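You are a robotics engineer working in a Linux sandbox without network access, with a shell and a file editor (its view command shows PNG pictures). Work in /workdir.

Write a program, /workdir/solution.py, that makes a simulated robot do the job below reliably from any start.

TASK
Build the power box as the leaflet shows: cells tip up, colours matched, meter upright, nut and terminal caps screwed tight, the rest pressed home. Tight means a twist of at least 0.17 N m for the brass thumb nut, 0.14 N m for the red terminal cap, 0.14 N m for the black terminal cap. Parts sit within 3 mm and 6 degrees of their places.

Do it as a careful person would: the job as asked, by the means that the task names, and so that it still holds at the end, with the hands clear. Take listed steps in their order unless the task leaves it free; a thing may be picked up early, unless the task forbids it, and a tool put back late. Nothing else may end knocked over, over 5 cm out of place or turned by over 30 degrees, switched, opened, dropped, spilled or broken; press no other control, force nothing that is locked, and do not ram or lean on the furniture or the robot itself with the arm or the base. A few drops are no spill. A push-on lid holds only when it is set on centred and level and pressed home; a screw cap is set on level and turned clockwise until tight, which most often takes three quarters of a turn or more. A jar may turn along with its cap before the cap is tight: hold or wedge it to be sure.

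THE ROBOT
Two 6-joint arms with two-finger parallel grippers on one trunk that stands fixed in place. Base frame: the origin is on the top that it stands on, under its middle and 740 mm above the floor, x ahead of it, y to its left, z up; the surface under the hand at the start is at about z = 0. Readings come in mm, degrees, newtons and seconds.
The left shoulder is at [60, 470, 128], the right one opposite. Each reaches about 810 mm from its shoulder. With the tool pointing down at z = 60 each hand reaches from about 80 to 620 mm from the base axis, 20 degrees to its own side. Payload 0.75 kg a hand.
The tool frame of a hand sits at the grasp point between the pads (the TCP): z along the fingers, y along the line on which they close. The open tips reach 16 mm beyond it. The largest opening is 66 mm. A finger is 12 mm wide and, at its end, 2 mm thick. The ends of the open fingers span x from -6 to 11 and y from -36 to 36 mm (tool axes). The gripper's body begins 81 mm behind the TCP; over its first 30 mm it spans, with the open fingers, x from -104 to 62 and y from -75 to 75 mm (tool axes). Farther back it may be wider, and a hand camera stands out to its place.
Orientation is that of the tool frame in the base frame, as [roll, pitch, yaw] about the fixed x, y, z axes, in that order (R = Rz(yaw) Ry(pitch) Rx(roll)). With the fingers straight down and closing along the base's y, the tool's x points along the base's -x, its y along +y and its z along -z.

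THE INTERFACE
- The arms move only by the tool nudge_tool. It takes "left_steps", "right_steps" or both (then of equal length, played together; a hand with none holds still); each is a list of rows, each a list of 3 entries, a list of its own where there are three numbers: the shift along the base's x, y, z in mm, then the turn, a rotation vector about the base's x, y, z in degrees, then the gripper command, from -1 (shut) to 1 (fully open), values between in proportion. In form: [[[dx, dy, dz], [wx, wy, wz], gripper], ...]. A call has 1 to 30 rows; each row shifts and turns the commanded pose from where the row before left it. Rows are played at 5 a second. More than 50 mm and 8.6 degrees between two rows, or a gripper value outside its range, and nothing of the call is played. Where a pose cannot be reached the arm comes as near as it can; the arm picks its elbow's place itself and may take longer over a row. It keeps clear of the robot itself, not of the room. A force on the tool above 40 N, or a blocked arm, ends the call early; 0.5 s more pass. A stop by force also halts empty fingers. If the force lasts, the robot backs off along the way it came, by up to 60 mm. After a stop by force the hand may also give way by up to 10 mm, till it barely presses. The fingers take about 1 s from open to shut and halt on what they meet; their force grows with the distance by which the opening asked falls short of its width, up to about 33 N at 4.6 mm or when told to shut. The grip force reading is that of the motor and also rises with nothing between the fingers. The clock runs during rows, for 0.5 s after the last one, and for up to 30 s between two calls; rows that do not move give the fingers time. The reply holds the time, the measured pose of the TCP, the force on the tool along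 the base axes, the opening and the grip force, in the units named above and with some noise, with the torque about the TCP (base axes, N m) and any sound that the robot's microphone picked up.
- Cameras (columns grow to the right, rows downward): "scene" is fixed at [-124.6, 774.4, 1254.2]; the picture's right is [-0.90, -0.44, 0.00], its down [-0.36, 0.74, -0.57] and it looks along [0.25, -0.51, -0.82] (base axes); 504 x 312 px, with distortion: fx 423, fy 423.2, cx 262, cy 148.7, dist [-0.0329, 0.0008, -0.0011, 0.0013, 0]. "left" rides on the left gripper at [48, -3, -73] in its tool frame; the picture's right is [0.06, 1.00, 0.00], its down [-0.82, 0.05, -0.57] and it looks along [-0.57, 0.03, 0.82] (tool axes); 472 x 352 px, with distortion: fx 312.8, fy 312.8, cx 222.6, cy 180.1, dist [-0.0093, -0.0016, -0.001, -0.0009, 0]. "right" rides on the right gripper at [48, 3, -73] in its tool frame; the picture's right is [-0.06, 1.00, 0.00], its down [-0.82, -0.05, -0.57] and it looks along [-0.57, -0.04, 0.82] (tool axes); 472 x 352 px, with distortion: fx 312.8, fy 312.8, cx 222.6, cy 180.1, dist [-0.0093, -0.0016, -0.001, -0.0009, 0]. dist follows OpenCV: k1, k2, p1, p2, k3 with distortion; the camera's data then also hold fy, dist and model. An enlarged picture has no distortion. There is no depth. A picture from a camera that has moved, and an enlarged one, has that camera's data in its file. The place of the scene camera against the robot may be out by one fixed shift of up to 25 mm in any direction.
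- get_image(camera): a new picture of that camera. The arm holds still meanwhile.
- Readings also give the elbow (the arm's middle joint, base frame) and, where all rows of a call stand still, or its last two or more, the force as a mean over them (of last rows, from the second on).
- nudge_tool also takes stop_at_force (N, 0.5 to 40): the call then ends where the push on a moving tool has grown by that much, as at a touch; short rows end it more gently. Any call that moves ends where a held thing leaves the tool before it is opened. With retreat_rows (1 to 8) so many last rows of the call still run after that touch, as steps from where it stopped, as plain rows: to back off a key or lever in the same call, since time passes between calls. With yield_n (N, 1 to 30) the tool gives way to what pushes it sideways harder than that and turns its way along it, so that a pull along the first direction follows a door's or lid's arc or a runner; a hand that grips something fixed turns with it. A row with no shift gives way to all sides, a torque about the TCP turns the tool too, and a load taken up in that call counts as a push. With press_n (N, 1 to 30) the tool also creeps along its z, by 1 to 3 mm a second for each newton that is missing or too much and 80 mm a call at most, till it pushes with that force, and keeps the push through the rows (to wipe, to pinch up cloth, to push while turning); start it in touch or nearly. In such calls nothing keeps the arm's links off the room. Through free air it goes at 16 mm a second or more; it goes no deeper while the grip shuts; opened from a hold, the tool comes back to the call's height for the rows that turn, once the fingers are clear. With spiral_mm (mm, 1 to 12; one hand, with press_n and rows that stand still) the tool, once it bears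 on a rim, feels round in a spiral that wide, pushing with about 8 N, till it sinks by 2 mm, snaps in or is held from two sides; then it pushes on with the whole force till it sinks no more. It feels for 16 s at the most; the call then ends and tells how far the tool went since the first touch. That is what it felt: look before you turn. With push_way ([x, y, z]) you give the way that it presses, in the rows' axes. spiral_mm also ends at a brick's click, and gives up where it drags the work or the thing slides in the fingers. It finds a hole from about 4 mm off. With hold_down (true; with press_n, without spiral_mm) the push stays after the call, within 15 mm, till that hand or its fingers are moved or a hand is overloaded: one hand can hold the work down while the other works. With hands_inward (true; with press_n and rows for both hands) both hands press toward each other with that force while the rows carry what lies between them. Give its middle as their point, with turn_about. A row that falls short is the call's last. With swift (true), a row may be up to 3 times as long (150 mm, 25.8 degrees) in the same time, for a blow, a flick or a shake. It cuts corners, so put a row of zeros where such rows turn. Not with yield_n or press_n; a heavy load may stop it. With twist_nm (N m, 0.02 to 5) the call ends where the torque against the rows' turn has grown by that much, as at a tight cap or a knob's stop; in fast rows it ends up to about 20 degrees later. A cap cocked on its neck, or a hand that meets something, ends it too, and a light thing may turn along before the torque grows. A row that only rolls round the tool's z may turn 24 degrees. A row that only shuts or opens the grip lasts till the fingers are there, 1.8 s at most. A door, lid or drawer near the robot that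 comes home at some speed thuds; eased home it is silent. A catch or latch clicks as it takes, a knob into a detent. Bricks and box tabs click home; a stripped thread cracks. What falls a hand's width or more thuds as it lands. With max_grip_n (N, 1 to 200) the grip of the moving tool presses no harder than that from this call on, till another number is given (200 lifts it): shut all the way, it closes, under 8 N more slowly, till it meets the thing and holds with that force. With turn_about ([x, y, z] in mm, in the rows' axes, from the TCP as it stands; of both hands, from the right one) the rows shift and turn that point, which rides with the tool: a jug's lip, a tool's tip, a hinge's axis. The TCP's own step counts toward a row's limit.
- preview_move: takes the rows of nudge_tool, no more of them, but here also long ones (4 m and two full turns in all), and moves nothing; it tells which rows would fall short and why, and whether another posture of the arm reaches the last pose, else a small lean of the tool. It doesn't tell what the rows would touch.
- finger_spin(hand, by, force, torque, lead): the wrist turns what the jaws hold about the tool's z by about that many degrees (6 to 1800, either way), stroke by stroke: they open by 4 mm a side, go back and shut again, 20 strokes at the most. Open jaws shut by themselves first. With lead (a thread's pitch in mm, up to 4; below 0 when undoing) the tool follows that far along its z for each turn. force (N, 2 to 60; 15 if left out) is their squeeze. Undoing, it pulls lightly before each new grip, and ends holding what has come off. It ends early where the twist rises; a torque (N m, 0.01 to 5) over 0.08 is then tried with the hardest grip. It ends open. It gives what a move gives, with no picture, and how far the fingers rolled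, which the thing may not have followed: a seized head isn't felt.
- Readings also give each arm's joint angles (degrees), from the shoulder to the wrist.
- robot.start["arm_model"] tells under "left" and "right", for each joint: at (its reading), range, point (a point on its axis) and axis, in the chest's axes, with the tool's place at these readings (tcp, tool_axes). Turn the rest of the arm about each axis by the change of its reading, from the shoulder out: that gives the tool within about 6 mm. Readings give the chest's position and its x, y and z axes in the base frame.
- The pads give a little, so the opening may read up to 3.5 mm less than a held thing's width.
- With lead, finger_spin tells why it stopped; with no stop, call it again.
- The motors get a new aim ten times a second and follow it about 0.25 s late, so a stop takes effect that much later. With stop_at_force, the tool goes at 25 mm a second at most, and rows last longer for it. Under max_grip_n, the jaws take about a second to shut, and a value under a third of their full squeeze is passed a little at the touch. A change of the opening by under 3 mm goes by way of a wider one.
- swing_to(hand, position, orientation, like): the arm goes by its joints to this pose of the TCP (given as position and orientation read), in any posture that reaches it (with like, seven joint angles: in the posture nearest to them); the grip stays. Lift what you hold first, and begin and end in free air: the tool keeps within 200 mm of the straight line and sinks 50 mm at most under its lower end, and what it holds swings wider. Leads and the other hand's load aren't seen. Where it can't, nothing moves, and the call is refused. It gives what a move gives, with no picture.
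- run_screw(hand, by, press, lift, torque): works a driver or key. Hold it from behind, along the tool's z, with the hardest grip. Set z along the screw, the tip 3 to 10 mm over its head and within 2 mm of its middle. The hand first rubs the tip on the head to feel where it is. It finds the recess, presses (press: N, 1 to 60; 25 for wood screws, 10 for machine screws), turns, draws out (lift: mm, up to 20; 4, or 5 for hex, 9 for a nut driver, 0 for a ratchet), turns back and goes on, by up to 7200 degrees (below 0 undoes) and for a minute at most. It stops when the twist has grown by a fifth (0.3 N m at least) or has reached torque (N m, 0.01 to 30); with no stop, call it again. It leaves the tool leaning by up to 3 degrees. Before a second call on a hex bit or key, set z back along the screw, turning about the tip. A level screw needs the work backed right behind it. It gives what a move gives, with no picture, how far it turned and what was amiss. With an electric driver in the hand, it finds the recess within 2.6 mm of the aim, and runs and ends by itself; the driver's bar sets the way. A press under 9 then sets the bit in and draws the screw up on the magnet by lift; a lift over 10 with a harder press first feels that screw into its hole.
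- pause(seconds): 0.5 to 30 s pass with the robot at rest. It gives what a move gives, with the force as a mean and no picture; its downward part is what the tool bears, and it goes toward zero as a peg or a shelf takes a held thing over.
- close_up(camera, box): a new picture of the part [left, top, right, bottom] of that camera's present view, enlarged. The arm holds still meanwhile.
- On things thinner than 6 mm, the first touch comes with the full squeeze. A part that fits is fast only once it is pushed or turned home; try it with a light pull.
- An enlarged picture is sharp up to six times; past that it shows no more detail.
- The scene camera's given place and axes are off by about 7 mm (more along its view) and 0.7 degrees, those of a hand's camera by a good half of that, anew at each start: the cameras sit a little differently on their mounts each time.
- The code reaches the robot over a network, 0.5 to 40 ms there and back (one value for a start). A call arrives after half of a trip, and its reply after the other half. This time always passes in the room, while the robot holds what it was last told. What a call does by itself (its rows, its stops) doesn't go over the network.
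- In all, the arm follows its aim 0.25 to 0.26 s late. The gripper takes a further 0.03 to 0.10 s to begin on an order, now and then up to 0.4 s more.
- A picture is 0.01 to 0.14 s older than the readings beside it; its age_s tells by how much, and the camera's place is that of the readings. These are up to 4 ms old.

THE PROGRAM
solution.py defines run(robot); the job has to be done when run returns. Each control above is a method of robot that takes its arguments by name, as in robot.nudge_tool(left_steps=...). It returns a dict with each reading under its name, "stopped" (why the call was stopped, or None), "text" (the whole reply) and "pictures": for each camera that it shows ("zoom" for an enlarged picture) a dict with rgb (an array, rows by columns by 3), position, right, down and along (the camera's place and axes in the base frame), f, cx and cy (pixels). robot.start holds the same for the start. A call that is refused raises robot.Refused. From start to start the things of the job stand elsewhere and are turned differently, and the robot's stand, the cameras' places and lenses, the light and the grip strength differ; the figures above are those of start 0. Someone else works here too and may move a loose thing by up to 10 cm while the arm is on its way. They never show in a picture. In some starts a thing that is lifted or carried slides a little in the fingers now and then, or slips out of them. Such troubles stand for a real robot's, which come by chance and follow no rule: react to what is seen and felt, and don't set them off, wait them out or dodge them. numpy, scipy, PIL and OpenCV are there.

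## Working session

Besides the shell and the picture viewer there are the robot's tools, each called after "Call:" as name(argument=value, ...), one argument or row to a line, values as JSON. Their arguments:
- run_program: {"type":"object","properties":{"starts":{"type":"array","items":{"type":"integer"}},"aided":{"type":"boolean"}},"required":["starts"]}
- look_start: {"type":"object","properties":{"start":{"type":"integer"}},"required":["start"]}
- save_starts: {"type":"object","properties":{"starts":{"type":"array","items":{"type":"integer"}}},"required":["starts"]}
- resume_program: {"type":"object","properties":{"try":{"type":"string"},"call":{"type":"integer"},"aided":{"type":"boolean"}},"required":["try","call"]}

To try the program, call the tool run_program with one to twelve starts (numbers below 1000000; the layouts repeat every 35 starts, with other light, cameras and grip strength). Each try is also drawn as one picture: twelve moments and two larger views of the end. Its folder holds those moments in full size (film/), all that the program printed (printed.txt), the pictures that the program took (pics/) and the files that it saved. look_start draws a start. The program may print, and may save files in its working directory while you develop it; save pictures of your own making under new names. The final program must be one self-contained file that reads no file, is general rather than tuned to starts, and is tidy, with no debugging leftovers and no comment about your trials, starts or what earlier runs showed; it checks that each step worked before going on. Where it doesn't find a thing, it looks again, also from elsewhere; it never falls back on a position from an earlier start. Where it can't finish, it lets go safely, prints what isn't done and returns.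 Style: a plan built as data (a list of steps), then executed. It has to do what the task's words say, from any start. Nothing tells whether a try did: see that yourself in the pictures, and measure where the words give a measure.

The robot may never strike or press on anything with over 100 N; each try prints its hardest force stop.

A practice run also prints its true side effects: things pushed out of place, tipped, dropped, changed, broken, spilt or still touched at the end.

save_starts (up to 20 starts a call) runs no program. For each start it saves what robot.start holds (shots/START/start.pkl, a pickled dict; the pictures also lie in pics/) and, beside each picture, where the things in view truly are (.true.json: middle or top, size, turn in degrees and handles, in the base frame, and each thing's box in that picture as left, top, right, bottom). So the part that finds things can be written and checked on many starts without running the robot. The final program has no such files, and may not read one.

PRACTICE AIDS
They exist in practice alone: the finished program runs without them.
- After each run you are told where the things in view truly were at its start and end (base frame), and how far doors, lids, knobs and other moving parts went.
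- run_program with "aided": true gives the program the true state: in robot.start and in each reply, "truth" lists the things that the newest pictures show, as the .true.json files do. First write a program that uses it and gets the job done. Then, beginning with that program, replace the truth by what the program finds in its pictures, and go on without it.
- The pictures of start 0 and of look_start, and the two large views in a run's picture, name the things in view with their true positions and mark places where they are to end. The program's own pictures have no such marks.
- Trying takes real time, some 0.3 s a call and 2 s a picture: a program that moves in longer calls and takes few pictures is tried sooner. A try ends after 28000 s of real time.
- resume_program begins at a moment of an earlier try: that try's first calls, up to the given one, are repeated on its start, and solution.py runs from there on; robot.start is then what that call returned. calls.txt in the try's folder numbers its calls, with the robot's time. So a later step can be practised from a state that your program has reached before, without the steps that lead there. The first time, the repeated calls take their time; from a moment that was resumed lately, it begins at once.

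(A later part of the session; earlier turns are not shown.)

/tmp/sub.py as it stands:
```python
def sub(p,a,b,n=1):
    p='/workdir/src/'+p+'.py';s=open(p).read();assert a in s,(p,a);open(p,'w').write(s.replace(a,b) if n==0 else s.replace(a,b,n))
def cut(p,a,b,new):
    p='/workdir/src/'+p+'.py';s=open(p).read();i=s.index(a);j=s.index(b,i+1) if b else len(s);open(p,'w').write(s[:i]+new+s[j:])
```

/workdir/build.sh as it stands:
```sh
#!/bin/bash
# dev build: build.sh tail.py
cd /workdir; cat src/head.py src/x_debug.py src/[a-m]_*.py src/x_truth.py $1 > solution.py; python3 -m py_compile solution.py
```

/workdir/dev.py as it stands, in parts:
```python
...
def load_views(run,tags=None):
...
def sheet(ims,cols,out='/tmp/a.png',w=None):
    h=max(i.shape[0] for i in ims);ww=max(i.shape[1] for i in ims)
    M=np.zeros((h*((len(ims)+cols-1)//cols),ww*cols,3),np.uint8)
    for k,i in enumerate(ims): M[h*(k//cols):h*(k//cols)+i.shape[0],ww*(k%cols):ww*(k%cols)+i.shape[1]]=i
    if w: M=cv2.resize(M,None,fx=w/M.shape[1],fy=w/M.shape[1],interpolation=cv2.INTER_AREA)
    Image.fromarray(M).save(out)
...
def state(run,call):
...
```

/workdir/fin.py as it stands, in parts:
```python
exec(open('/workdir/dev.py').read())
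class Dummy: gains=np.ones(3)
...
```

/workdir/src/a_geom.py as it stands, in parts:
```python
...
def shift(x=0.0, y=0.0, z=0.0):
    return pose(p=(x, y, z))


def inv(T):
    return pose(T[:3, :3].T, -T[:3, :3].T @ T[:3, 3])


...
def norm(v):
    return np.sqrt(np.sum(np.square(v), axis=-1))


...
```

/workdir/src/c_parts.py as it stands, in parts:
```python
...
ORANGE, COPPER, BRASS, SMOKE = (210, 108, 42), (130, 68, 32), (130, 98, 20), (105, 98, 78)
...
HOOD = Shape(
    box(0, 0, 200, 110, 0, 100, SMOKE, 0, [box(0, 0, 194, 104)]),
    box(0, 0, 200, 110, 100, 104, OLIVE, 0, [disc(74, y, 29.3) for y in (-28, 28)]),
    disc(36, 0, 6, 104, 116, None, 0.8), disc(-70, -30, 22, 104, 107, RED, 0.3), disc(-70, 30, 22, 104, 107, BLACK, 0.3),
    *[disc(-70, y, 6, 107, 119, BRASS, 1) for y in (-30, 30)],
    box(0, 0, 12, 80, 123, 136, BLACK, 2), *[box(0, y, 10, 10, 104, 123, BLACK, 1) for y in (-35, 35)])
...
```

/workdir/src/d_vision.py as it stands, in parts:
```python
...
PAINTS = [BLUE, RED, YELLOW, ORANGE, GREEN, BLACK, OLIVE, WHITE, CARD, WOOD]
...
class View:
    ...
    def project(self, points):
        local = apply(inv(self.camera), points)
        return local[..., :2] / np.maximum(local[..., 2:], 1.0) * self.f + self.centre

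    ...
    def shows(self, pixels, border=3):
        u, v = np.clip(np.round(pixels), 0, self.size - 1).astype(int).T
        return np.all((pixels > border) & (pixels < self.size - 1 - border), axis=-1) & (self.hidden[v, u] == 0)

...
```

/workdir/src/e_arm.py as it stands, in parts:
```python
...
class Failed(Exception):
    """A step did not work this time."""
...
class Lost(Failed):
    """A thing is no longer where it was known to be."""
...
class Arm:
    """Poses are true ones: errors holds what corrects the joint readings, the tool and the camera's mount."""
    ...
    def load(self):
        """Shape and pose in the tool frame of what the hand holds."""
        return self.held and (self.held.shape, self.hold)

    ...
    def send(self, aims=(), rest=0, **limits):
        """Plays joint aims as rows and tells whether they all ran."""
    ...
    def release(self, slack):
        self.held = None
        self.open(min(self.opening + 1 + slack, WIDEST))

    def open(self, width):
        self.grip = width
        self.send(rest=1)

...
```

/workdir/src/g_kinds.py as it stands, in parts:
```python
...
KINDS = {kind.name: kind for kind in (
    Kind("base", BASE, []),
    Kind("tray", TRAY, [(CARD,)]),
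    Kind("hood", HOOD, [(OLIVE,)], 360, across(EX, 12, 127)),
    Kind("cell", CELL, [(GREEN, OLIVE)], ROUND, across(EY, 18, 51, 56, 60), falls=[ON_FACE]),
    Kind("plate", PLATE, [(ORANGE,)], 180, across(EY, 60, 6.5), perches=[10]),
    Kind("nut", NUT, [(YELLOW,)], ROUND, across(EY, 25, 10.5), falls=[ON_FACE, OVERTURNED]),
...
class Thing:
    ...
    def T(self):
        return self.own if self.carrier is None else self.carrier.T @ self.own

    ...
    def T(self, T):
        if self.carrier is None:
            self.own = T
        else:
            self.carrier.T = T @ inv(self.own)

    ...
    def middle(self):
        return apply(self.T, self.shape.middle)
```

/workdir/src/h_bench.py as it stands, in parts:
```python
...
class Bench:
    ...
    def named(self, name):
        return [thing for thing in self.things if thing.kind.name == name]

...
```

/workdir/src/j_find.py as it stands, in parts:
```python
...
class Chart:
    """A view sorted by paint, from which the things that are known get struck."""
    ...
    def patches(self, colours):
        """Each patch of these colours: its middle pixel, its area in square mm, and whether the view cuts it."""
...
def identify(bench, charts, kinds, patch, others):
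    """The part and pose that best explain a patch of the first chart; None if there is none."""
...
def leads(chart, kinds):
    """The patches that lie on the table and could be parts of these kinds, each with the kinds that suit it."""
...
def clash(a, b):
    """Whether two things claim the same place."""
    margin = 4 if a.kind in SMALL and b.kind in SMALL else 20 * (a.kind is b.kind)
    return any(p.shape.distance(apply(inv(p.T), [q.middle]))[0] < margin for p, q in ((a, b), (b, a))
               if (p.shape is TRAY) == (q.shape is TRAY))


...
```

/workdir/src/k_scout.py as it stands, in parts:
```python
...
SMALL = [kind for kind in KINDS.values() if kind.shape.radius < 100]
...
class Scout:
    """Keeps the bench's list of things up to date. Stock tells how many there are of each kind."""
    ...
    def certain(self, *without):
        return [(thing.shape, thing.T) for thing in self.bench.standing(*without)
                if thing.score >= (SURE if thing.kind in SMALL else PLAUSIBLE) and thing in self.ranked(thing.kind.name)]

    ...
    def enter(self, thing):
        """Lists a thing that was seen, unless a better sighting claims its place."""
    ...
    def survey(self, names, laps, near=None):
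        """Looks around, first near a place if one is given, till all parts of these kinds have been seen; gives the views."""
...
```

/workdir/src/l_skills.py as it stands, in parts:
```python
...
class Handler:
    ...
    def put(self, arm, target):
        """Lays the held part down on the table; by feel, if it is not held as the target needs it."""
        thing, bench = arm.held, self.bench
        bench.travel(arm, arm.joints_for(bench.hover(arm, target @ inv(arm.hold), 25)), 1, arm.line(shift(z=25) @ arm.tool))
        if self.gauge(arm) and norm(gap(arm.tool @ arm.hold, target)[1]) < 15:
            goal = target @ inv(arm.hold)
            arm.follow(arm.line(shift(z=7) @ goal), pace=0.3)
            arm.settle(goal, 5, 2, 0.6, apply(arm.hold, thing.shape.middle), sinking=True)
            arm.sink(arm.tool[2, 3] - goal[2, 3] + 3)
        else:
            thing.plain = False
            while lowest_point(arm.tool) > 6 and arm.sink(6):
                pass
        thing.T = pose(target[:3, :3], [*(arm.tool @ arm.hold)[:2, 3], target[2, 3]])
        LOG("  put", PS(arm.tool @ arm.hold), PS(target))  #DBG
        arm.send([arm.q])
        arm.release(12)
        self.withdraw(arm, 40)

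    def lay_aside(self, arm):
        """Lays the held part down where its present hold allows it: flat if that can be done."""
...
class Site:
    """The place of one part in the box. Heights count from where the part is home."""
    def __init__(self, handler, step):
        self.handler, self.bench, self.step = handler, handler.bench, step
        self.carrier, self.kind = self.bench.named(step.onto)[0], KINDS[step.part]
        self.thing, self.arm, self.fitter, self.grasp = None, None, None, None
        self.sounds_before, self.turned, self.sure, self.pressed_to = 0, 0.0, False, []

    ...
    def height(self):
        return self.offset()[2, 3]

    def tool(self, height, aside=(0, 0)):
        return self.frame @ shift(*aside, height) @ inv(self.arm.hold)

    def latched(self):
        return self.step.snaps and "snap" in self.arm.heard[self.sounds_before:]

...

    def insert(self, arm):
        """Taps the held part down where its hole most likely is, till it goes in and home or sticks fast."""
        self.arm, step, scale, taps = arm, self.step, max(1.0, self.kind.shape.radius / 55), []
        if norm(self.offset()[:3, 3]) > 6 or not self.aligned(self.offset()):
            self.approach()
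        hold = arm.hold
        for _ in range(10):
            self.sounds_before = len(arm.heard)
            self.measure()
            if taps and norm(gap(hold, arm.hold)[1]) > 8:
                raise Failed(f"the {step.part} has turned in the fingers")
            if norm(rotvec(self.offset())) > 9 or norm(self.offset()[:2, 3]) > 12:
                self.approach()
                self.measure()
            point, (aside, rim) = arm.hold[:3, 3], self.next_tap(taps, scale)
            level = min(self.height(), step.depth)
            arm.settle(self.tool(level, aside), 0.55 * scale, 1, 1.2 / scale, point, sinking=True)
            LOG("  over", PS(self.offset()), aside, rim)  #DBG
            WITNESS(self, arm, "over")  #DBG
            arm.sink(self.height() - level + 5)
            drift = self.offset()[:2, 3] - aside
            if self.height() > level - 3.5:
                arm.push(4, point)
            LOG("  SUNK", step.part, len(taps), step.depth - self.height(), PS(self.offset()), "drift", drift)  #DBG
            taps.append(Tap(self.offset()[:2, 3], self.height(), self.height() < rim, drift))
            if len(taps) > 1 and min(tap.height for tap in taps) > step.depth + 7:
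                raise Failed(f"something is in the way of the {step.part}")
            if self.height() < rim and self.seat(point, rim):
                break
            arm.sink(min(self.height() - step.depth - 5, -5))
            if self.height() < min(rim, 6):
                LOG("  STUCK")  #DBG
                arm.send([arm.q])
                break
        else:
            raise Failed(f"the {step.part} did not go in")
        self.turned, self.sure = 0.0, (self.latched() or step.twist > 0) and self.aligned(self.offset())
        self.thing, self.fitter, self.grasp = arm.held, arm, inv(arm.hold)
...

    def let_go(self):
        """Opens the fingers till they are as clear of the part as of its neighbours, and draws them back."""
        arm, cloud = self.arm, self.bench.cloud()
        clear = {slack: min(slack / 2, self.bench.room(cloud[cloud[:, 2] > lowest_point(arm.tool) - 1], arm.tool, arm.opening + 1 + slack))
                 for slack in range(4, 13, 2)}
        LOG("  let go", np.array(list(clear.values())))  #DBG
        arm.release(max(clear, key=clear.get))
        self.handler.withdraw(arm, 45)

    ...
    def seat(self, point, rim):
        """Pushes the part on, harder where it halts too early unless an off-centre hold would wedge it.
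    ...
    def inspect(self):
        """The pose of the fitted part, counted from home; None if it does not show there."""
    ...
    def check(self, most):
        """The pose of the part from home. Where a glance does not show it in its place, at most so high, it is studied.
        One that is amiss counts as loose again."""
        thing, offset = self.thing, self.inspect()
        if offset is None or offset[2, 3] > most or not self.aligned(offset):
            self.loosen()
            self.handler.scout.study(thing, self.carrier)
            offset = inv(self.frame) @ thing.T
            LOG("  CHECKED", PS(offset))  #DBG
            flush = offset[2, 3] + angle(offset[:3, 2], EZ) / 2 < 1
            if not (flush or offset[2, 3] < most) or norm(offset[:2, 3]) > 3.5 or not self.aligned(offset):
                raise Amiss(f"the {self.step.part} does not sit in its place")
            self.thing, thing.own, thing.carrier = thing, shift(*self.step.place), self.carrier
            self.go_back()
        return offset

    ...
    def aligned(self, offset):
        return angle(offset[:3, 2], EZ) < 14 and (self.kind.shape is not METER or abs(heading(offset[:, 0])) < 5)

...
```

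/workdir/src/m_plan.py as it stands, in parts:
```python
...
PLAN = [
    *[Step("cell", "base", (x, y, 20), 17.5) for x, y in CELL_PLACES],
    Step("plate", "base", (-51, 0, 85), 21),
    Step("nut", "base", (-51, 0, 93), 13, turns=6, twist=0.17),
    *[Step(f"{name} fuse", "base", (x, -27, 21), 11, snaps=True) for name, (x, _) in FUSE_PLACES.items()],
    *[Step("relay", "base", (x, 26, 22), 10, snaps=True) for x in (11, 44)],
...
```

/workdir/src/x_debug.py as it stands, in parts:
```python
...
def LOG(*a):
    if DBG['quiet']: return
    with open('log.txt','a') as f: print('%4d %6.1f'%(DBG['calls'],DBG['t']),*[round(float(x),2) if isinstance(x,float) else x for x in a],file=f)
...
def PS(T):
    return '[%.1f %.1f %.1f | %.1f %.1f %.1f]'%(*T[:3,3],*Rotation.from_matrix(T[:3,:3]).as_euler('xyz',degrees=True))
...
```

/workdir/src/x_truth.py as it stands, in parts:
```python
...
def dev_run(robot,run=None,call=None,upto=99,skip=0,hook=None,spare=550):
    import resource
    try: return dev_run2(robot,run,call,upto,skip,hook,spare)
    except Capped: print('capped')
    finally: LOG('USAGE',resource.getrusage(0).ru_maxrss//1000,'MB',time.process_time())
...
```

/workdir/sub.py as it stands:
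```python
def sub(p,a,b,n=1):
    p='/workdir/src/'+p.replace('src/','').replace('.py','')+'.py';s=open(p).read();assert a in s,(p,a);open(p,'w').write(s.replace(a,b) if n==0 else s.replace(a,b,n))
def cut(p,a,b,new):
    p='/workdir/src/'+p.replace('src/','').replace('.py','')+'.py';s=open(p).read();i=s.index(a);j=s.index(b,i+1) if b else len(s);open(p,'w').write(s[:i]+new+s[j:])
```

```bash
cd /workdir && cat > /tmp/e.py <<'E'
exec(open('/workdir/sub.py').read())
sub('l_skills','''        self.sounds_before, self.turned, self.sure, self.pressed_to = 0, 0.0, False, []''','''        self.sounds_before, self.turned, self.sure, self.fell, self.pressed_to = 0, 0.0, False, False, []''')
sub('l_skills','''    def insert(self, arm):
        """Taps the held part down where its hole most likely is, till it goes in and home or sticks fast."""
        self.arm, step, scale, taps = arm, self.step, max(1.0, self.kind.shape.radius / 55), []
''','''    def insert(self, arm):
        """Brings the held part into its place and lets it go. One that slips out right over it may have fallen in."""
        self.arm, self.sounds_before, thing = arm, len(arm.heard), arm.held
        try:
            self.tap_in()
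        except Lost as trouble:
            LOG("  FELL", trouble, PS(self.offset()))  #DBG
            if trouble.thing is not thing or thing.shape is HOOD or norm(self.offset()[:2, 3]) > 20:
                raise
        self.thing, self.fitter, self.grasp, self.turned, self.fell = thing, arm, inv(arm.hold), 0.0, not arm.held
        self.sure = (self.latched() or self.step.twist > 0) and self.aligned(self.offset()) and not self.fell
        thing.own, thing.carrier, thing.score = shift(*self.step.place), self.carrier, 1.0
        self.let_go()

    def tap_in(self):
        """Taps the held part down where its hole most likely is, till it goes in and home or sticks fast."""
        arm, step, scale, taps = self.arm, self.step, max(1.0, self.kind.shape.radius / 55), []
''')
sub('l_skills','''            if self.height() < rim and self.seat(point, rim):
                break
''','''            if self.height() < rim and self.seat(point, rim):
                return
''')
cut('l_skills','''                arm.send([arm.q])
                break
        else:
            raise Failed(f"the {step.part} did not go in")''','''    def let_go(self):''','''                arm.send([arm.q])
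                return
        raise Failed(f"the {step.part} did not go in")

''')
sub('l_skills','''        """The pose of the part from home. Where a glance does not show it in its place, at most so high, it is studied.
        One that is amiss counts as loose again."""
        thing, offset = self.thing, self.inspect()''','''        """The pose of the part from home. If it fell, or a glance does not show it in its place and at most so high,
        it is studied. One that is amiss counts as loose again."""
        thing, offset = self.thing, None if self.fell else self.inspect()''')
sub('g_kinds','perches=[10])','perches=[10, 85])')
E
./py /tmp/e.py; sed -n 262,312p src/l_skills.py; grep -h '=====' runs/046_start312/log.txt | tr '\n' ';'; cat st; cat rng; cat src/i_route.py
```

```text
        self.sight(strict=True)

    def insert(self, arm):
        """Brings the held part into its place and lets it go. One that slips out right over it may have fallen in."""
        self.arm, self.sounds_before, thing = arm, len(arm.heard), arm.held
        try:
            self.tap_in()
        except Lost as trouble:
            LOG("  FELL", trouble, PS(self.offset()))  #DBG
            if trouble.thing is not thing or thing.shape is HOOD or norm(self.offset()[:2, 3]) > 20:
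                raise
        self.thing, self.fitter, self.grasp, self.turned, self.fell = thing, arm, inv(arm.hold), 0.0, not arm.held
        self.sure = (self.latched() or self.step.twist > 0) and self.aligned(self.offset()) and not self.fell
        thing.own, thing.carrier, thing.score = shift(*self.step.place), self.carrier, 1.0
        self.let_go()

    def tap_in(self):
        """Taps the held part down where its hole most likely is, till it goes in and home or sticks fast."""
        arm, step, scale, taps = self.arm, self.step, max(1.0, self.kind.shape.radius / 55), []
        if norm(self.offset()[:3, 3]) > 6 or not self.aligned(self.offset()):
            self.approach()
        hold = arm.hold
        for _ in range(10):
            self.sounds_before = len(arm.heard)
            self.measure()
            if taps and norm(gap(hold, arm.hold)[1]) > 8:
                raise Failed(f"the {step.part} has turned in the fingers")
            if norm(rotvec(self.offset())) > 9 or norm(self.offset()[:2, 3]) > 12:
                self.approach()
                self.measure()
            point, (aside, rim) = arm.hold[:3, 3], self.next_tap(taps, scale)
            level = min(self.height(), step.depth)
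            arm.settle(self.tool(level, aside), 0.55 * scale, 1, 1.2 / scale, point, sinking=True)
            LOG("  over", PS(self.offset()), aside, rim)  #DBG
            WITNESS(self, arm, "over")  #DBG
            arm.sink(self.height() - level + 5)
            drift = self.offset()[:2, 3] - aside
            if self.height() > level - 3.5:
                arm.push(4, point)
            LOG("  SUNK", step.part, len(taps), step.depth - self.height(), PS(self.offset()), "drift", drift)  #DBG
            taps.append(Tap(self.offset()[:2, 3], self.height(), self.height() < rim, drift))
            if len(taps) > 1 and min(tap.height for tap in taps) > step.depth + 7:
                raise Failed(f"something is in the way of the {step.part}")
            if self.height() < rim and self.seat(point, rim):
                return
            arm.sink(min(self.height() - step.depth - 5, -5))
            if self.height() < min(rim, 6):
                LOG("  STUCK")  #DBG
                arm.send([arm.q])
                return
        raise Failed(f"the {step.part} did not go in")
 179  173.4 ===== 0 cell; 217  209.0 ===== 1 cell; 271  258.8 ===== 2 cell; 305  289.3 ===== 3 cell; 338  323.9 ===== 4 cell; 379  367.4 ===== 5 cell; 414  400.9 ===== 6 plate; 441  425.8 ===== 7 nut; 525  544.3 ===== 8 red fuse; 557  578.3 ===== 9 blue fuse; 594  620.8 ===== 10 yellow fuse; 622  646.9 ===== 11 relay; 652  675.4 ===== 12 relay; 680  707.1 ===== 13 charger; 804  875.9 ===== 14 hood; 861  943.6 ===== 15 knob; 887  971.1 ===== 16 outlet; 911  995.7 ===== 17 meter; 943 1030.5 ===== 18 red cap;1036 1166.0 ===== 19 black cap;#!/bin/bash
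# st RUNPREFIX : one line a step: taps, troubles
for d in runs/$1*; do echo -n "${d#runs/}: "; awk '/=====/{printf "| %s%s@%s ",substr($5,1,3),substr($6,1,1),$1} /SUNK/{printf "t"} /spiralled/{printf "S"} / put /{printf "P"} /PRESSED/{printf "p"} / stroke [0-9]+ /{printf "w"} / survey /{printf "?"} /heard: pop/{printf "(pop)"} /heard: thud/{printf "(thud)"} /crack/{printf "(CRACK)"} /passed its limit/&&!/TROUBLE|GAVE/{printf "(F)"} /TROUBLE/{s=$0;sub(/.*TROUBLE (the )?/,"",s);printf "[%s:%s]",$1,substr(s,1,ENVIRON["W"]?ENVIRON["W"]:26)} /GAVE UP/{printf "GAVEUP"} /CAPPED/{printf "CAPPED"} /CRASH/{printf "CRASH"} /RESEAT/{printf "RESEAT"} /BINDS/{printf "BINDS"} /CHECKED/{printf "C"} END{print " end@"$1}' $d/log.txt; done
#!/bin/bash
# rng RUN_START from to : log by call numbers; Q=1 drops calls
f=/workdir/runs/${1/_/_start}/log.txt
awk -v a=$2 -v b=$3 '$1>=a&&$1<=b' $f | sed -E 's/ +(left|right) joints allow[^]]*\]//g; s/> nudge_ \{.(l|r)(eft|ight)_steps.: /> \1{/; s/ \/? ?stops so far.*//; s/ +/ /g; s/^ ?([0-9]+) [0-9.]+ /\1 /' | awk '/ settle /{s=1;next} s&&/ > /&&!/STOP|heard/{s=0;next} {s=0;print}' | grep -v -E "${X:-witness}" | awk -v q=${Q:-0} '!(q&&/ > /&&!/STOP|heard/)' | cut -c1-${W:-170}
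# ---------------------------------------------------------------- choosing hands, grasps and places to change grip

Leg = namedtuple("Leg", "cost arm pick width target release last", defaults=[None] * 6)

LEG_COST = 25.0


class Stop:
    """A pose of a part, with the cost of each grasp of it for each arm. Care tells how much accuracy counts there."""

    def __init__(self, bench, thing, T, care, opening, toll=0.0):
        self.bench, self.thing, self.T, self.opening = bench, thing, T, opening
        self.grasps, self.checked = thing.kind.grasps, set()
        up = self.grasps.poses[..., :3, :].swapaxes(-1, -2) @ T[2, :3]
        height = up[..., 3] + T[2, 3] - min(apply(T, thing.shape.corners)[:, 2].min(), 0)
        tips, body = (height + (up[..., :3] @ corners.T).min(-1) for corners in (TIP_CORNERS, BODY_CORNERS))
        tips -= np.abs(up[..., 1]) * (self.grasps.widths[:, None] + opening) / 2
        some = (np.abs(up[..., 1]) < 0.55) & (up[..., 2] < -0.42) & (tips > 0.3) & (body > 8)
        tools = T @ self.grasps.poses[some]
        lean, slant = (np.degrees(np.arccos(np.clip(-tools[:, 2, :3] @ way, -1, 1))) for way in (EZ, SIGHT))
        walls = bench.indoors(tools[:, None, :3, 3] + BODY_CORNERS @ tools[:, :3, :3].swapaxes(1, 2)).min(1)
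        trunk = trunk_room(tools)
        toll = (toll + care * (lean ** 2 / 300 + np.maximum(slant - 50, 0) ** 2 / 150) + 30 * tools[:, 2, 1] ** 2
                + np.maximum(25 - trunk, 0) ** 2 / 15 + care * (thing.shape is CELL) * np.maximum(24 - slant, 0) / 4)
        self.costs = np.full((2, *some.shape), np.inf, np.float32)
        for costs, arm in zip(self.costs, bench.arms):
            q = arm.joints_for(tools)
            left = np.minimum(arm.leeway(q), arm.leeway(arm.joints_for(shift(z=45) @ tools)) + 2)
            stretch = 1 / np.sin(np.radians(np.clip(q[:, 2] - ELBOW_BEND, 1, 90))) - 1
            cost = (toll + 7 * care * stretch + np.maximum(10 - left, 0) ** 2 / 25 + np.maximum(35 - q[:, 4], 0) / 5
                    + np.abs(q[:, 5]) / 60)
            costs[some] = np.where((left > 0) & (walls > 10) & (trunk > -4), cost, np.inf)
        self.best = self.costs.min(-1)

    def check(self, family, cloud):
        """Adds the cost of tight room, there and on the way in, to a family of grasps; tells whether that was still to do."""
        if family in self.checked:
            return False
        self.checked.add(family)
        opening = min(self.grasps.widths[family] + self.opening, WIDEST)
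        for spin in np.flatnonzero(np.isfinite(self.costs[:, family]).any(0)):
            tool = self.T @ self.grasps.poses[family, spin]
            room = min(self.bench.room(cloud, tool @ shift(z=-back), opening) for back in (0, 20, 40))
            self.costs[:, family, spin] += 30 / (1 + room) if room > 0 else 30 - 25 * room if room > -3 else np.inf
        self.best[:, family] = self.costs[:, family].min(-1)
        return True

    def grasp(self, hand, family):
        return self.grasps.poses[family, self.costs[hand, family].argmin()]


def free_places(bench, thing):
    """Some well spread places on the table with room around them."""
    grid = np.stack(np.meshgrid(np.arange(100, 480, 15.0), np.arange(-400, 401, 15.0)), -1).reshape(-1, 2)
    room = cKDTree(np.vstack([bench.cloud(thing), bench.doubtful])[:, :2]).query(grid)[0] - norm(thing.shape.high[:2])
    wishes = [thing.middle[:2], (190, 0), *[(x, y * side) for side in (1, -1)
                                            for x, y in ((150, 90), (300, 130), (170, 220), (360, 330))]]
    best = {np.argmax(np.minimum(room, 65) - norm(grid - wish) / 4 - 1000 * (room < 15)) for wish in wishes}
    return [(grid[i], room[i]) for i in best if room[i] >= 15]


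def places_aside(bench, thing, crowded):
    """A few poses to which a thing could be moved to make room around a crowded one, the best first."""
    block = Shape(box(0, 0, *2 * thing.shape.high[:2], 0, thing.shape.high[2]))

    def room(T, points):
        return block.distance(apply(inv(T), points * [1, 1, 0] + thing.middle * EZ))

    others = np.vstack([bench.cloud(thing), bench.doubtful[room(thing.T, bench.doubtful) > 35]])
    others, freed = others[room(thing.T, others) < 240], apply(crowded.T, crowded.shape.cloud)
    choices = []
    for way, turn in itertools.product(square(0, 8, 18).reshape(-1, 2), (0, -15, 15)):
        T = shift(*way) @ about(rz(turn), thing.middle) @ thing.T
        T[2, 3] -= apply(T, thing.shape.corners)[:, 2].min()
        free, gained = min(room(T, others).min(), 25), min(room(T, freed).min(), 70)
        if free > 8 and gained > room(thing.T, freed).min() + 12:
            choices.append((gained + free - norm(way) / 10 - abs(turn) / 10, T))
    return [T for _, T in sorted(choices, key=lambda choice: -choice[0])[:40:5]]


def next_leg(bench, thing, goal, shunned=(), without=()):
    """The first carry of the cheapest way to a goal pose. Shunned are the arms and tool poses of picks that failed."""
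    kind, cloud = thing.kind, bench.cloud(thing, *without)

    def search(stops, most):
        stops = [start, end, *stops]
        while True:
            table = np.array([stop.best for stop in stops]).reshape(len(stops), -1)
            carry = LEG_COST + np.tile(kind.grasps.costs, 2) + np.repeat([3.0 * arm.parked for arm in bench.arms],
                                                                        len(kind.grasps.costs))
            cost, routes = np.where(np.arange(len(stops)) == 0, 0.0, np.inf), [[] for _ in stops]
            for _ in range(most):
                lifted = cost[:, None] + table
                laid = lifted.min(0) + carry + table
                sources, ways = lifted.argmin(0), laid.argmin(1)
                routes = [routes[sources[way]] + [(sources[way], way, to)] if laid[to, way] < cost[to] else routes[to]
                          for to, way in enumerate(ways)]
                cost = np.minimum(cost, laid.min(1))
            route = [(stops[a], *divmod(way, len(kind.grasps.costs)), stops[b]) for a, way, b in routes[1]]
            if not any([stop.check(family, cloud) for a, _, family, b in route for stop in (a, b)]):
                return cost[1], route

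    start, end = Stop(bench, thing, thing.T, 1, 10), Stop(bench, thing, goal, 3, 3)
    for arm, tool in shunned:
        alike = np.einsum("...ij,ij", (thing.T @ kind.grasps.poses)[..., :3, :3], tool[:3, :3]) > 2.8
        start.costs[bench.arms.index(arm)] += 12 * alike
        start.best = start.costs.min(-1)
    cost, route = search([], 1)
    if cost > 2 * LEG_COST + 25:
        stops = []
        for (place, room), R in itertools.product(free_places(bench, thing), kind.stands):
            toll = 60 / room + kind.shaky(R) * (20 if kind.round else 70)
            for yaw in range(0, kind.period if R is UPRIGHT else 360, 30):
                stops.append(Stop(bench, thing, kind.resting(rz(yaw) @ R, *place), 1, 12, toll))
        cost, route = search(stops, 4)
    LOG("route", kind.name, "%.0f" % cost, [(HANDS[h], PS(a.T @ a.grasp(h, f)), PS(b.T @ b.grasp(h, f))) for a, h, f, b in route])  #DBG
    DBG["route"] = cost, route  #DBG
    if not route:
        return Leg(np.inf)
    _, hand, family, target = route[0]
    return Leg(cost, bench.arms[hand], start.grasp(hand, family), kind.grasps.widths[family], target.T,
               target.grasp(hand, family), target is end)
```

```bash
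cd /workdir && cat >> src/x_truth.py <<'E'
def fake_slips(B,modes):
    """modes: step index -> 'push' | 'over' | 'high'"""
    todo=dict(modes);cur={}
    def slip(arm,mode):
        i=cur.get('i')
        if arm.held and todo.get(i)==mode:
            del todo[i];LOG('FAKE SLIP',mode)
            thing=arm.held;thing.T=arm.tool@arm.hold;arm.release(4)
            raise Lost(thing,'slipped out (fake)')
    tap,push,sink,appr=Site.tap_in,Arm.push,Arm.sink,Site.approach
    def tap2(s):
        cur['i']=PLAN.index(s.step)
        try: return tap(s)
        finally: cur.clear()
    def push2(a,*x,**k): slip(a,'push');return push(a,*x,**k)
    def sink2(a,*x,**k): slip(a,'over');return sink(a,*x,**k)
    def appr2(s): appr(s);slip(s.arm,'high')
    Site.tap_in,Arm.push,Arm.sink,Site.approach=tap2,push2,sink2,appr2
E
cat > /tmp/tail.py <<'E'
def run(robot):
    def hook(B):
        fake_slips(B,{5:'push',6:'push',7:'over',8:'over',9:'high'})
        co=B.carry_out
        def co2(step):
            if step.part=='nut':
                keep=list(B.bench.things);p=B.bench.named('plate')[0]
                B.bench.things=[t for t in keep if t is not p];B.scout.survey(['plate'],0,p.middle)
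                LOG('PERCH TEST',[(t.score,PS(t.T)) for t in B.bench.named('plate')],PS(p.T));B.bench.things=keep
            co(step)
        B.carry_out=co2
    dev_run(robot,'046_start312',379,10,hook=hook)
E
./build.sh /tmp/tail.py
```

```text
(no output)
```

Call:
resume_program(
  try="046_start312",
  call=379,
  aided=true,
)

```text
start 312: the program ran to its end; ended at 822 s after 344 calls; force stops 0; side effects: none; picture: runs/052_start312/film.png
truly, at the start (base frame, mm): power box base middle [345.0, 40.0, 53.0], turned -90.0 degrees; battery cell middle [192.0, 62.0, 33.0], turned 11.0 degrees; battery cell middle [130.0, 183.0, 33.0], turned -148.0 degrees; battery cell middle [210.0, 312.0, 33.0], turned -159.0 degrees; battery cell middle [434.0, 284.0, 38.0], turned -10.0 degrees; battery cell middle [370.0, 244.0, 38.0], turned 64.0 degrees; battery cell middle [309.0, 447.0, 33.0], turned -131.0 degrees; contact plate middle [238.0, -164.0, 14.0], turned -121.0 degrees; brass thumb nut middle [282.0, -247.0, 8.0], turned -8.0 degrees; red fuse middle [528.0, 419.0, 17.0], turned -10.0 degrees; blue fuse middle [249.0, 54.0, 17.0], turned 159.0 degrees; yellow fuse middle [87.0, 349.0, 17.0], turned 173.0 degrees; relay middle [496.0, 354.0, 18.0], turned 128.0 degrees; relay middle [218.0, 143.0, 18.0], turned -64.0 degrees; finned charger middle [463.0, 157.0, 8.0], turned -141.0 degrees; power box hood middle [401.0, -235.0, 68.0], turned -85.0 degrees
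truly, at the end (base frame, mm): power box base middle [345.0, 40.0, 53.0], turned -90.0 degrees; battery cell middle [371.0, 92.0, 52.0], turned -79.0 degrees; battery cell middle [318.0, 118.0, 52.0], turned 138.0 degrees; battery cell middle [372.0, 66.0, 52.0], turned -98.0 degrees; battery cell middle [318.0, 65.0, 52.0], turned 38.0 degrees; battery cell middle [318.0, 92.0, 52.0], turned 43.0 degrees; contact plate middle [345.0, 92.0, 89.0], turned -89.0 degrees; brass thumb nut middle [345.0, 91.0, 100.0], turned -3.0 degrees; red fuse middle [317.0, 34.0, 38.0], turned -90.0 degrees; blue fuse middle [317.0, 13.0, 38.0], turned 90.0 degrees; yellow fuse middle [87.0, 349.0, 17.0], turned 173.0 degrees; relay middle [496.0, 354.0, 18.0], turned 128.0 degrees; relay middle [218.0, 143.0, 18.0], turned -64.0 degrees; finned charger middle [463.0, 157.0, 8.0], turned -141.0 degrees; power box hood middle [401.0, -235.0, 68.0], turned -85.0 degrees; volt meter middle [77.0, -74.0, 13.0], turned -109.0 degrees
```

```bash
cd /workdir && ./st 052; grep -E 'FAKE|FELL|CHECKED|PERCH|TROUBLE|=====|STUDY|locate|ROLL|END|PRESSED' runs/052_start312/log.txt | cut -c1-220
```

```text
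052_start312: | cel@381 tC| pla@416 tC| nut@445 ?Cwwwwwww| redf@591 C[619:red fuse does not sit in i]tt| bluf@663 C[693:blue fuse does not sit in ]t end@723
 381    0.0 ===== 5 cell
 387  375.0   STUDY cell view 0 0.78 0.98 known 0.69 best cell 0.77 [ 0.03  0.32 -0.84 -0.49  0.06 -4.46] [372.0 246.4 4.7 | -0.4 -0.9 4.0]
 389  379.5   locate cell view 3 0.57 0.86 known 0.77 best cell 0.63 [-0.71  0.59  0.63  0.39  0.01 -8.05] [371.2 247.2 5.3 | -0.0 -0.9 -4.0]
 405  393.5 FAKE SLIP push
 406  394.4   FELL the cell slipped out (fake) [-0.9 -0.6 11.9 | -0.3 0.7 0.2]
 414  406.3   locate cell view 10 0.78 0.73 known 1.0 best cell 0.84 [  0.13  -0.25   0.14  -0.09  -0.19 -16.81] [321.4 67.0 19.6 | 0.3 -0.1 -105.8]
 414  406.3   CHECKED [0.3 0.2 0.1 | 0.2 -0.1 -1.8]
 416  420.1 ===== 6 plate
 419  425.5   locate plate view 14 0.87 0.96 known 0.63 best plate 0.93 [ 0.38  2.88  0.34  0.    0.02 -0.11] [245.2 -161.5 9.5 | -0.0 -0.1 60.2]
 432  438.1 FAKE SLIP push
 433  439.3   FELL the plate slipped out (fake) [0.3 -0.3 12.4 | -0.5 -1.3 0.5]
 442  453.5   locate plate view 20 0.81 0.38 known 1.0 best plate 0.87 [ 0.25  0.22  0.19 -0.26 -0.05  0.36] [347.7 94.1 85.2 | 0.2 -0.3 -88.7]
 442  453.5   CHECKED [-0.2 0.3 0.2 | 0.0 -0.3 0.4]
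 445  470.4 ===== 7 nut
 495  494.6 PERCH TEST [] [347.3 94.5 84.7 | 0.0 0.2 -89.0]
 498  503.3   locate nut view 66 0.68 1.0 known 0.71 best nut 0.74 [ 1.23  1.56 -0.86  0.3  -0.67 -0.56] [292.2 -244.0 -1.1 | 0.2 -1.3 4.7]
 514  517.1 FAKE SLIP over
 515  518.3   FELL the nut slipped out (fake) [0.1 0.5 19.2 | -0.0 0.2 0.3]
 524  534.7   locate nut view 72 0.66 1.0 known 1.0 best nut 0.72 [ 0.23 -0.27  5.94 -1.27 -1.29  7.67] [347.7 94.1 98.6 | 1.2 -1.2 -81.3]
 524  534.7   CHECKED [0.4 0.4 5.9 | 1.5 -1.0 -7.3]
 591  653.9 ===== 8 red fuse
 593  660.2   locate red fuse view 84 0.82 1.0 known 0.67 best red fuse 0.88 [-0.28  0.54 -1.15  0.66  1.75  0.41] [526.6 424.2 -1.2 | -0.1 0.8 -8.6]
 610  677.6 FAKE SLIP over
 611  678.5   FELL the red fuse slipped out (fake) [0.7 0.0 19.1 | -0.5 0.4 -0.2]
 619  689.9   locate red fuse view 91 0.39 0.27 known 1.0 best red fuse 0.47 [ 1.66  0.13  6.32 17.21 26.22 -1.6 ] [316.1 41.6 29.2 | -26.9 16.6 -94.6]
 619  689.9   CHECKED [-5.0 -5.4 8.7 | -27.0 16.7 -5.6]
 619  689.9 TROUBLE the red fuse does not sit in its place 
 622  707.5   locate red fuse view 94 0.69 0.29 known 1.0 best red fuse 0.75 [ 0.76  1.43 -1.43 -5.04 -7.45  3.28] [318.5 41.4 26.6 | -19.0 11.8 -89.4]
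 663  740.0 ===== 9 blue fuse
 669  751.0   STUDY blue fuse view 105 0.68 1.0 known 0.71 best blue fuse 0.68 [ 0.04  0.59  1.06 -1.16  0.44 -0.43] [253.3 55.1 -0.5 | -0.1 -0.9 -20.2]
 672  763.9   locate blue fuse view 108 0.81 1.0 known 0.71 best blue fuse 0.87 [-0.    0.31 -1.12  0.84  2.08  0.03] [252.7 55.6 -1.6 | -0.1 1.3 -20.2]
 684  775.4 FAKE SLIP high
 685  776.6   FELL the blue fuse slipped out (fake) [-0.0 0.9 19.0 | 0.1 0.0 0.1]
 693  788.5   locate blue fuse view 113 0.48 0.12 known 1.0 best blue fuse 0.54 [ 2.03  1.1  12.13  3.29 14.14 -0.7 ] [319.9 17.8 33.4 | -14.2 3.4 -90.2]
 693  788.5   CHECKED [-2.1 -2.0 12.7 | -14.1 3.4 -1.1]
 693  788.5 TROUBLE the blue fuse does not sit in its place 
 695  797.9   locate blue fuse view 116 0.39 0.0 known 1.0 best blue fuse 0.45 [ 1.75 -1.98 -3.68  0.68  0.94  0.74] [321.4 15.9 29.8 | -15.1 4.1 -89.5]
 723  822.1 END ['snap', 'snap'] 0
```

```bash
cd /workdir && sed -n '/^def state/,/^def /p' dev.py | head -30; cat > /tmp/t.py <<'E'
exec(open('/workdir/dev.py').read())
B=state('052_start312',446)
print(type(B))
B=B[0] if isinstance(B,tuple) else B
p=B.bench.named('plate')[0];B.bench.things.remove(p)
V=load_views('052_start312',lambda d,n:23<=n<=65)
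ims=[]
for v in V:
    v.arm.gains=[a for a in B.arms if a.hand==v.hand][0].gains
    if not v.shows(v.project(p.middle[None]))[0]: continue
    ch=Chart(v,B.scout.certain())
    P=[q for q in ch.patches((ORANGE,)) if q.area>600]
    L=leads(ch,[KINDS['plate']])
    print(v.number,round(v.f),[(round(q.area),q.cut) for q in P],len(L),[ (lambda t:t and (round(t.score,2),PS(t.T)))(identify(B.bench,[ch],k,q,B.scout.certain())) for q,k in L if q.area>600])
    ims+= [v.rgb,np.array(PAINTS+[(255,0,255)],np.uint8)[ch.paints]]
sheet(ims[:12],4,w=1400)
E
./py /tmp/t.py
```

```text
def state(run,call):
    d=[d for d in each(f'/workdir/runs/{run}/states.pkl') if d['calls']<=call][-1]
    arms=[Arm.__new__(Arm) for _ in range(2)];B=Bench(arms)
    T=B.things=[Thing(KINDS[t['kind']],t['own']) for t in d['things']];get=lambda i:None if i is None else T[i]
    for t,s in zip(T,d['things']): vars(t).update(s,kind=t.kind,carrier=get(s['carrier']))
    vars(B).update(d['bench'])
    for a,s in zip(arms,d['arms']): a.bias=np.eye(4);a.wall=250 if s['hand']=='left' else -470-B.low[1];vars(a).update(s,held=get(s['held']))
    return B
<class '__main__.Bench'>Traceback (most recent call last):
  File "/tmp/t.py", line 5, in <module>
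    p=B.bench.named('plate')[0];B.bench.things.remove(p)
      ^^^^^^^
AttributeError: 'Bench' object has no attribute 'bench'
```

```bash
cd /workdir && cat > /tmp/t.py <<'E'
exec(open('/workdir/dev.py').read())
B=state('052_start312',446)
S=Scout.__new__(Scout);S.bench=B;S.stock=Counter([s.part for s in PLAN]+['base','tray'])
p=B.named('plate')[0];B.things.remove(p)
V=load_views('052_start312',lambda d,n:23<=n<=65)
ims=[]
for v in V:
    v.arm.gains=[a for a in B.arms if a.hand==v.hand][0].gains
    if not v.shows(v.project(p.middle[None]))[0]: continue
    ch=Chart(v,S.certain())
    P=[q for q in ch.patches((ORANGE,)) if q.area>300]
    L=leads(ch,[KINDS['plate']])
    print(v.number,round(v.f),[(round(q.area),q.cut) for q in P],len(L),[ (lambda t:t and (round(t.score,2),PS(t.T)))(identify(B,[ch],k,q,S.certain())) for q,k in L if q.area>600])
    ims+= [v.rgb,np.array(PAINTS+[(255,0,255)],np.uint8)[ch.paints]]
sheet(ims[:12],4,w=1400)
E
./py /tmp/t.py
```

```text
23 308 [(4190, np.True_)] 0 []
24 308 [(2757, np.False_)] 1 [(np.float64(0.57), '[347.4 93.0 85.3 | 0.5 0.2 91.5]')]
25 1060 [(3156, np.False_)] 1 [(np.float64(0.6), '[347.8 93.8 83.9 | 0.1 -0.1 91.4]')]
30 308 [(1751, np.False_), (2625, np.True_)] 0 []
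33 1017 [(1011, np.True_)] 0 []
35 308 [(1064, np.True_), (2465, np.False_)] 1 [(np.float64(0.51), '[347.8 92.9 85.0 | -0.1 -0.2 91.4]')]
37 1272 [(2942, np.False_)] 1 [(np.float64(0.56), '[348.0 93.7 83.7 | 0.4 -0.3 91.5]')]
42 308 [(2929, np.False_)] 1 [(np.float64(0.51), '[347.8 93.3 84.6 | 0.2 -0.5 91.6]')]
43 1166 [(3268, np.False_)] 1 [(np.float64(0.55), '[347.8 93.6 84.0 | 0.2 -0.2 91.4]')]
45 308 [(2637, np.False_)] 1 [(np.float64(0.56), '[347.8 92.2 86.4 | 0.4 0.0 91.5]')]
48 1271 [(2976, np.False_)] 1 [(np.float64(0.58), '[348.3 93.4 84.8 | -0.1 -0.1 91.4]')]
54 308 [(1686, np.False_)] 1 [(np.float64(0.28), '[355.6 94.3 86.0 | 8.8 2.6 75.3]')]
55 1283 [(1958, np.False_)] 1 [(np.float64(0.27), '[369.5 91.8 82.3 | 0.4 0.9 90.9]')]
59 308 [(1671, np.False_)] 1 [(np.float64(0.38), '[347.5 92.6 83.2 | 1.3 1.9 91.3]')]
62 1170 [(1841, np.False_)] 1 [(np.float64(0.25), '[369.3 94.1 84.6 | -1.9 0.7 91.8]')]
```

```bash
cd /workdir && cat > /tmp/e.py <<'E'
exec(open('/workdir/sub.py').read())
sub('j_find','''    """Whether two things claim the same place."""
    margin = 4 if a.kind in SMALL and b.kind in SMALL else 20 * (a.kind is b.kind)
''','''    """Whether two things claim the same place. High on the box, a part may sit around a rod."""
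    margin = 4 if a.kind in SMALL and b.kind in SMALL else 20 if a.kind is b.kind else -6 * (max(a.T[2, 3], b.T[2, 3]) > 80)
''')
E
./py /tmp/e.py; cat > /tmp/t.py <<'E'
exec(open('/workdir/dev.py').read())
B=state('052_start312',446)
S=Scout.__new__(Scout);S.bench=B;S.stock=Counter([s.part for s in PLAN]+['base','tray']);S.refuted=[];S.misses=Counter()
p=B.named('plate')[0];B.things.remove(p)
for v in load_views('052_start312',lambda d,n:n in (25,37)):
    v.arm.gains=[a for a in B.arms if a.hand==v.hand][0].gains
    ch=Chart(v,S.certain())
    for q,k in leads(ch,SMALL): S.enter(identify(B,[ch],k,q,S.certain()))
    print([(t.score,PS(t.T)) for t in B.named('plate')])
E
./py /tmp/t.py; cat src/c_parts.py | head -60; grep -E 'position' runs/048_start405/pics/000_left.json | head -3; ./py - <<'E'
import json
for s in (401,405): print(json.load(open(f'/workdir/runs/048_start{s}/pics/000_left.json'))['position'])
E
```

```text
[(np.float64(0.5972847561655213), '[347.8 93.8 83.9 | 0.1 -0.1 91.4]')]
[(np.float64(0.5972847561655213), '[347.8 93.8 83.9 | 0.1 -0.1 91.4]')]
# ---------------------------------------------------------------- the kit (origin of each part: middle of its underside)

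WOOD, CARD, WHITE, GREY, BLACK = (165, 132, 92), (175, 165, 130), (220, 215, 200), (150, 147, 140), (38, 37, 35)
RED, BLUE, YELLOW, GREEN, OLIVE = (175, 42, 36), (45, 88, 175), (200, 165, 32), (40, 130, 75), (74, 85, 50)
ORANGE, COPPER, BRASS, SMOKE = (210, 108, 42), (130, 68, 32), (130, 98, 20), (105, 98, 78)

THREAD_PITCH = 1.0
CELL_PLACES = [(x, y) for x in (-51, -77, -25) for y in (27, -27)]
FUSE_PLACES = {"red": (6, RED), "blue": (27, BLUE), "yellow": (48, YELLOW)}

BASE = Shape(
    box(0, 0, 210, 122, 0, 12, BLACK, 1.5), box(0, 0, 192, 102, 12, 20, GREY, 1.5),
    *[disc(x, y, 25.3, 20, 37.5, BLACK, 0, [disc(x, y, 19.2)]) for x, y in CELL_PLACES],
    *[disc(x, 0, 6, 20, top, None, 1) for x, top in ((-81, 97), (-51, 106), (-21, 97))],
    *[box(x, -27, 12, 33, 20, 32, colour, 0, [box(x, -27, 4, 25)]) for x, colour in FUSE_PLACES.values()],
    *[box(x, 26, 25, 25, 20, 32, BLACK, 0, [box(x, 26, 17, 17)]) for x in (11, 44)],
    box(80, 0, 13, 59, 20, 32, BLACK, 0, [box(80, 0, 5, 51)]))
HOOD = Shape(
    box(0, 0, 200, 110, 0, 100, SMOKE, 0, [box(0, 0, 194, 104)]),
    box(0, 0, 200, 110, 100, 104, OLIVE, 0, [disc(74, y, 29.3) for y in (-28, 28)]),
    disc(36, 0, 6, 104, 116, None, 0.8), disc(-70, -30, 22, 104, 107, RED, 0.3), disc(-70, 30, 22, 104, 107, BLACK, 0.3),
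    *[disc(-70, y, 6, 107, 119, BRASS, 1) for y in (-30, 30)],
    box(0, 0, 12, 80, 123, 136, BLACK, 2), *[box(0, y, 10, 10, 104, 123, BLACK, 1) for y in (-35, 35)])
LID = Shape(*HOOD.prisms[1:])
TRAY = Shape(
    box(0, 0, 194, 184, 0, 5, CARD),
    *[disc(x, y, 25.3, 5, 22.5, GREY, 0, [disc(x, y, 20)]) for x in (-23, -73) for y in (-20, 25, 70)],
    *[box(56, y, 33, 12.5, 5, 17, GREY, 0, [box(56, y, 25, 4)]) for y in (-4.5, 32.5, 69.5)],
    box(48.5, -64, 59, 13.5, 5, 17, GREY, 0, [box(48.5, -64, 51, 5)]))
CELL = Shape(disc(0, 0, 18, 0, 54, GREEN), disc(0, 0, 18, 54, 63, WHITE), disc(0, 0, 18, 63, 64, GREEN, 0.8),
             disc(0, 0, 8.6, 64, 65, None))
PLATE = Shape(box(0, 0, 80, 60, 0, 8, ORANGE, 0.3, [disc(x, 0, 7.4) for x in (-30, 0, 30)]),
              *[box(0, y, 68.5, 8.2, 8, 8.1, COPPER) for y in (-22, 22)])
NUT = Shape(disc(0, 0, 25, 5, 15, BRASS, 0.5, [disc(0, 0, 7)]), disc(0, 0, 14, 0, 5, BRASS, 0, [disc(0, 0, 7)]))
WIDER_NUT = Shape(disc(0, 0, 29.6, 5, 16, BRASS, 0, [disc(0, 0, 8.8)]), disc(0, 0, 16, 0, 5, BRASS))
RELAY = Shape(box(0, 0, 25, 25, 10, 36, BLACK, 1.6), box(0, 0, 16, 16, 0, 10, None, 0.5),
              box(0, 0, 16.8, 16.8, 36, 36.1, WHITE, 0, [box(0, 0, 14.2, 14.2)]))
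CHARGER = Shape(box(0, 0, 10.6, 66.2, 11.5, 55, GREY, 0.6), box(0, 0, 3.8, 50, 0, 11.5, GREEN, 0.3),
                *[box(0, 6.27 * i, 16, 1.8, 13, 55, GREY) for i in range(-5, 6)])
KNOB = Shape(disc(0, 0, 22.25, 0.8, 16.75, ORANGE, 0.3), *[disc(0, 0, 19, z, z + 0.1, ORANGE) for z in (18.25, 0)])
METER = Shape(disc(0, 0, 36, 13.5, 26, WHITE, 1.2), disc(0, 0, 28, 0, 13.5, None, 0.5),
              disc(0, 0, 31.8, 26, 26.1, BLACK, 0, [box(0, 8.5, 40, 30)]))
DIAL = Shape(*METER.prisms, *[disc(*rz(-17)[:2, 1] * r - [0, 6.5], 1.2, 26, 26.2, RED) for r in range(17)],
             *[disc(*rz(a)[:2, 1] * r - [0, 6.5], 1.0, 26, 26.1, BLACK) for a in range(-48, 49, 12) for r in (15, 16, 17)])
OUTLET = Shape(disc(0, 0, 36, 13.5, 26, BLUE, 1.2), disc(0, 0, 28, 0, 13.5, None, 0.5),
               *[box(0, y, 14.6, 5.9, 26, 26.1, WHITE) for y in (-4.7, 4.7)],
               *[box(0, y, 12.6, 3.8, 26.1, 26.2, BLACK) for y in (-4.7, 4.7)])


def fuse_shape(colour):
    return Shape(box(0, 0, 9, 29, 12, 33, colour, 1), box(0, 0, 3, 24, 0, 12, None))


def cap_shape(colour):
    return Shape(disc(0, 0, 24.9, 1.7, 18.3, colour, 0.3), *[disc(0, 0, 20.8, z, z + 0.1, colour) for z in (20.2, 0)])


{"position": [292.5, 87.6, 289.3], "right": [-0.0558, 0.9984, 0.0122], "down": [0.822, 0.0391, 0.5682], "along": [0.5668, 0.0417, -0.8228], "f": 312.8, "cx": 222.6, "cy": 180.1, "fy": 312.8, "dist": [-0.0093, -0.0016, -0.001, -0.0009, 0], "model": "radial", "age_s": 0.024}
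[293.6, 86.5, 289.3]
[292.5, 87.6, 289.3]
```

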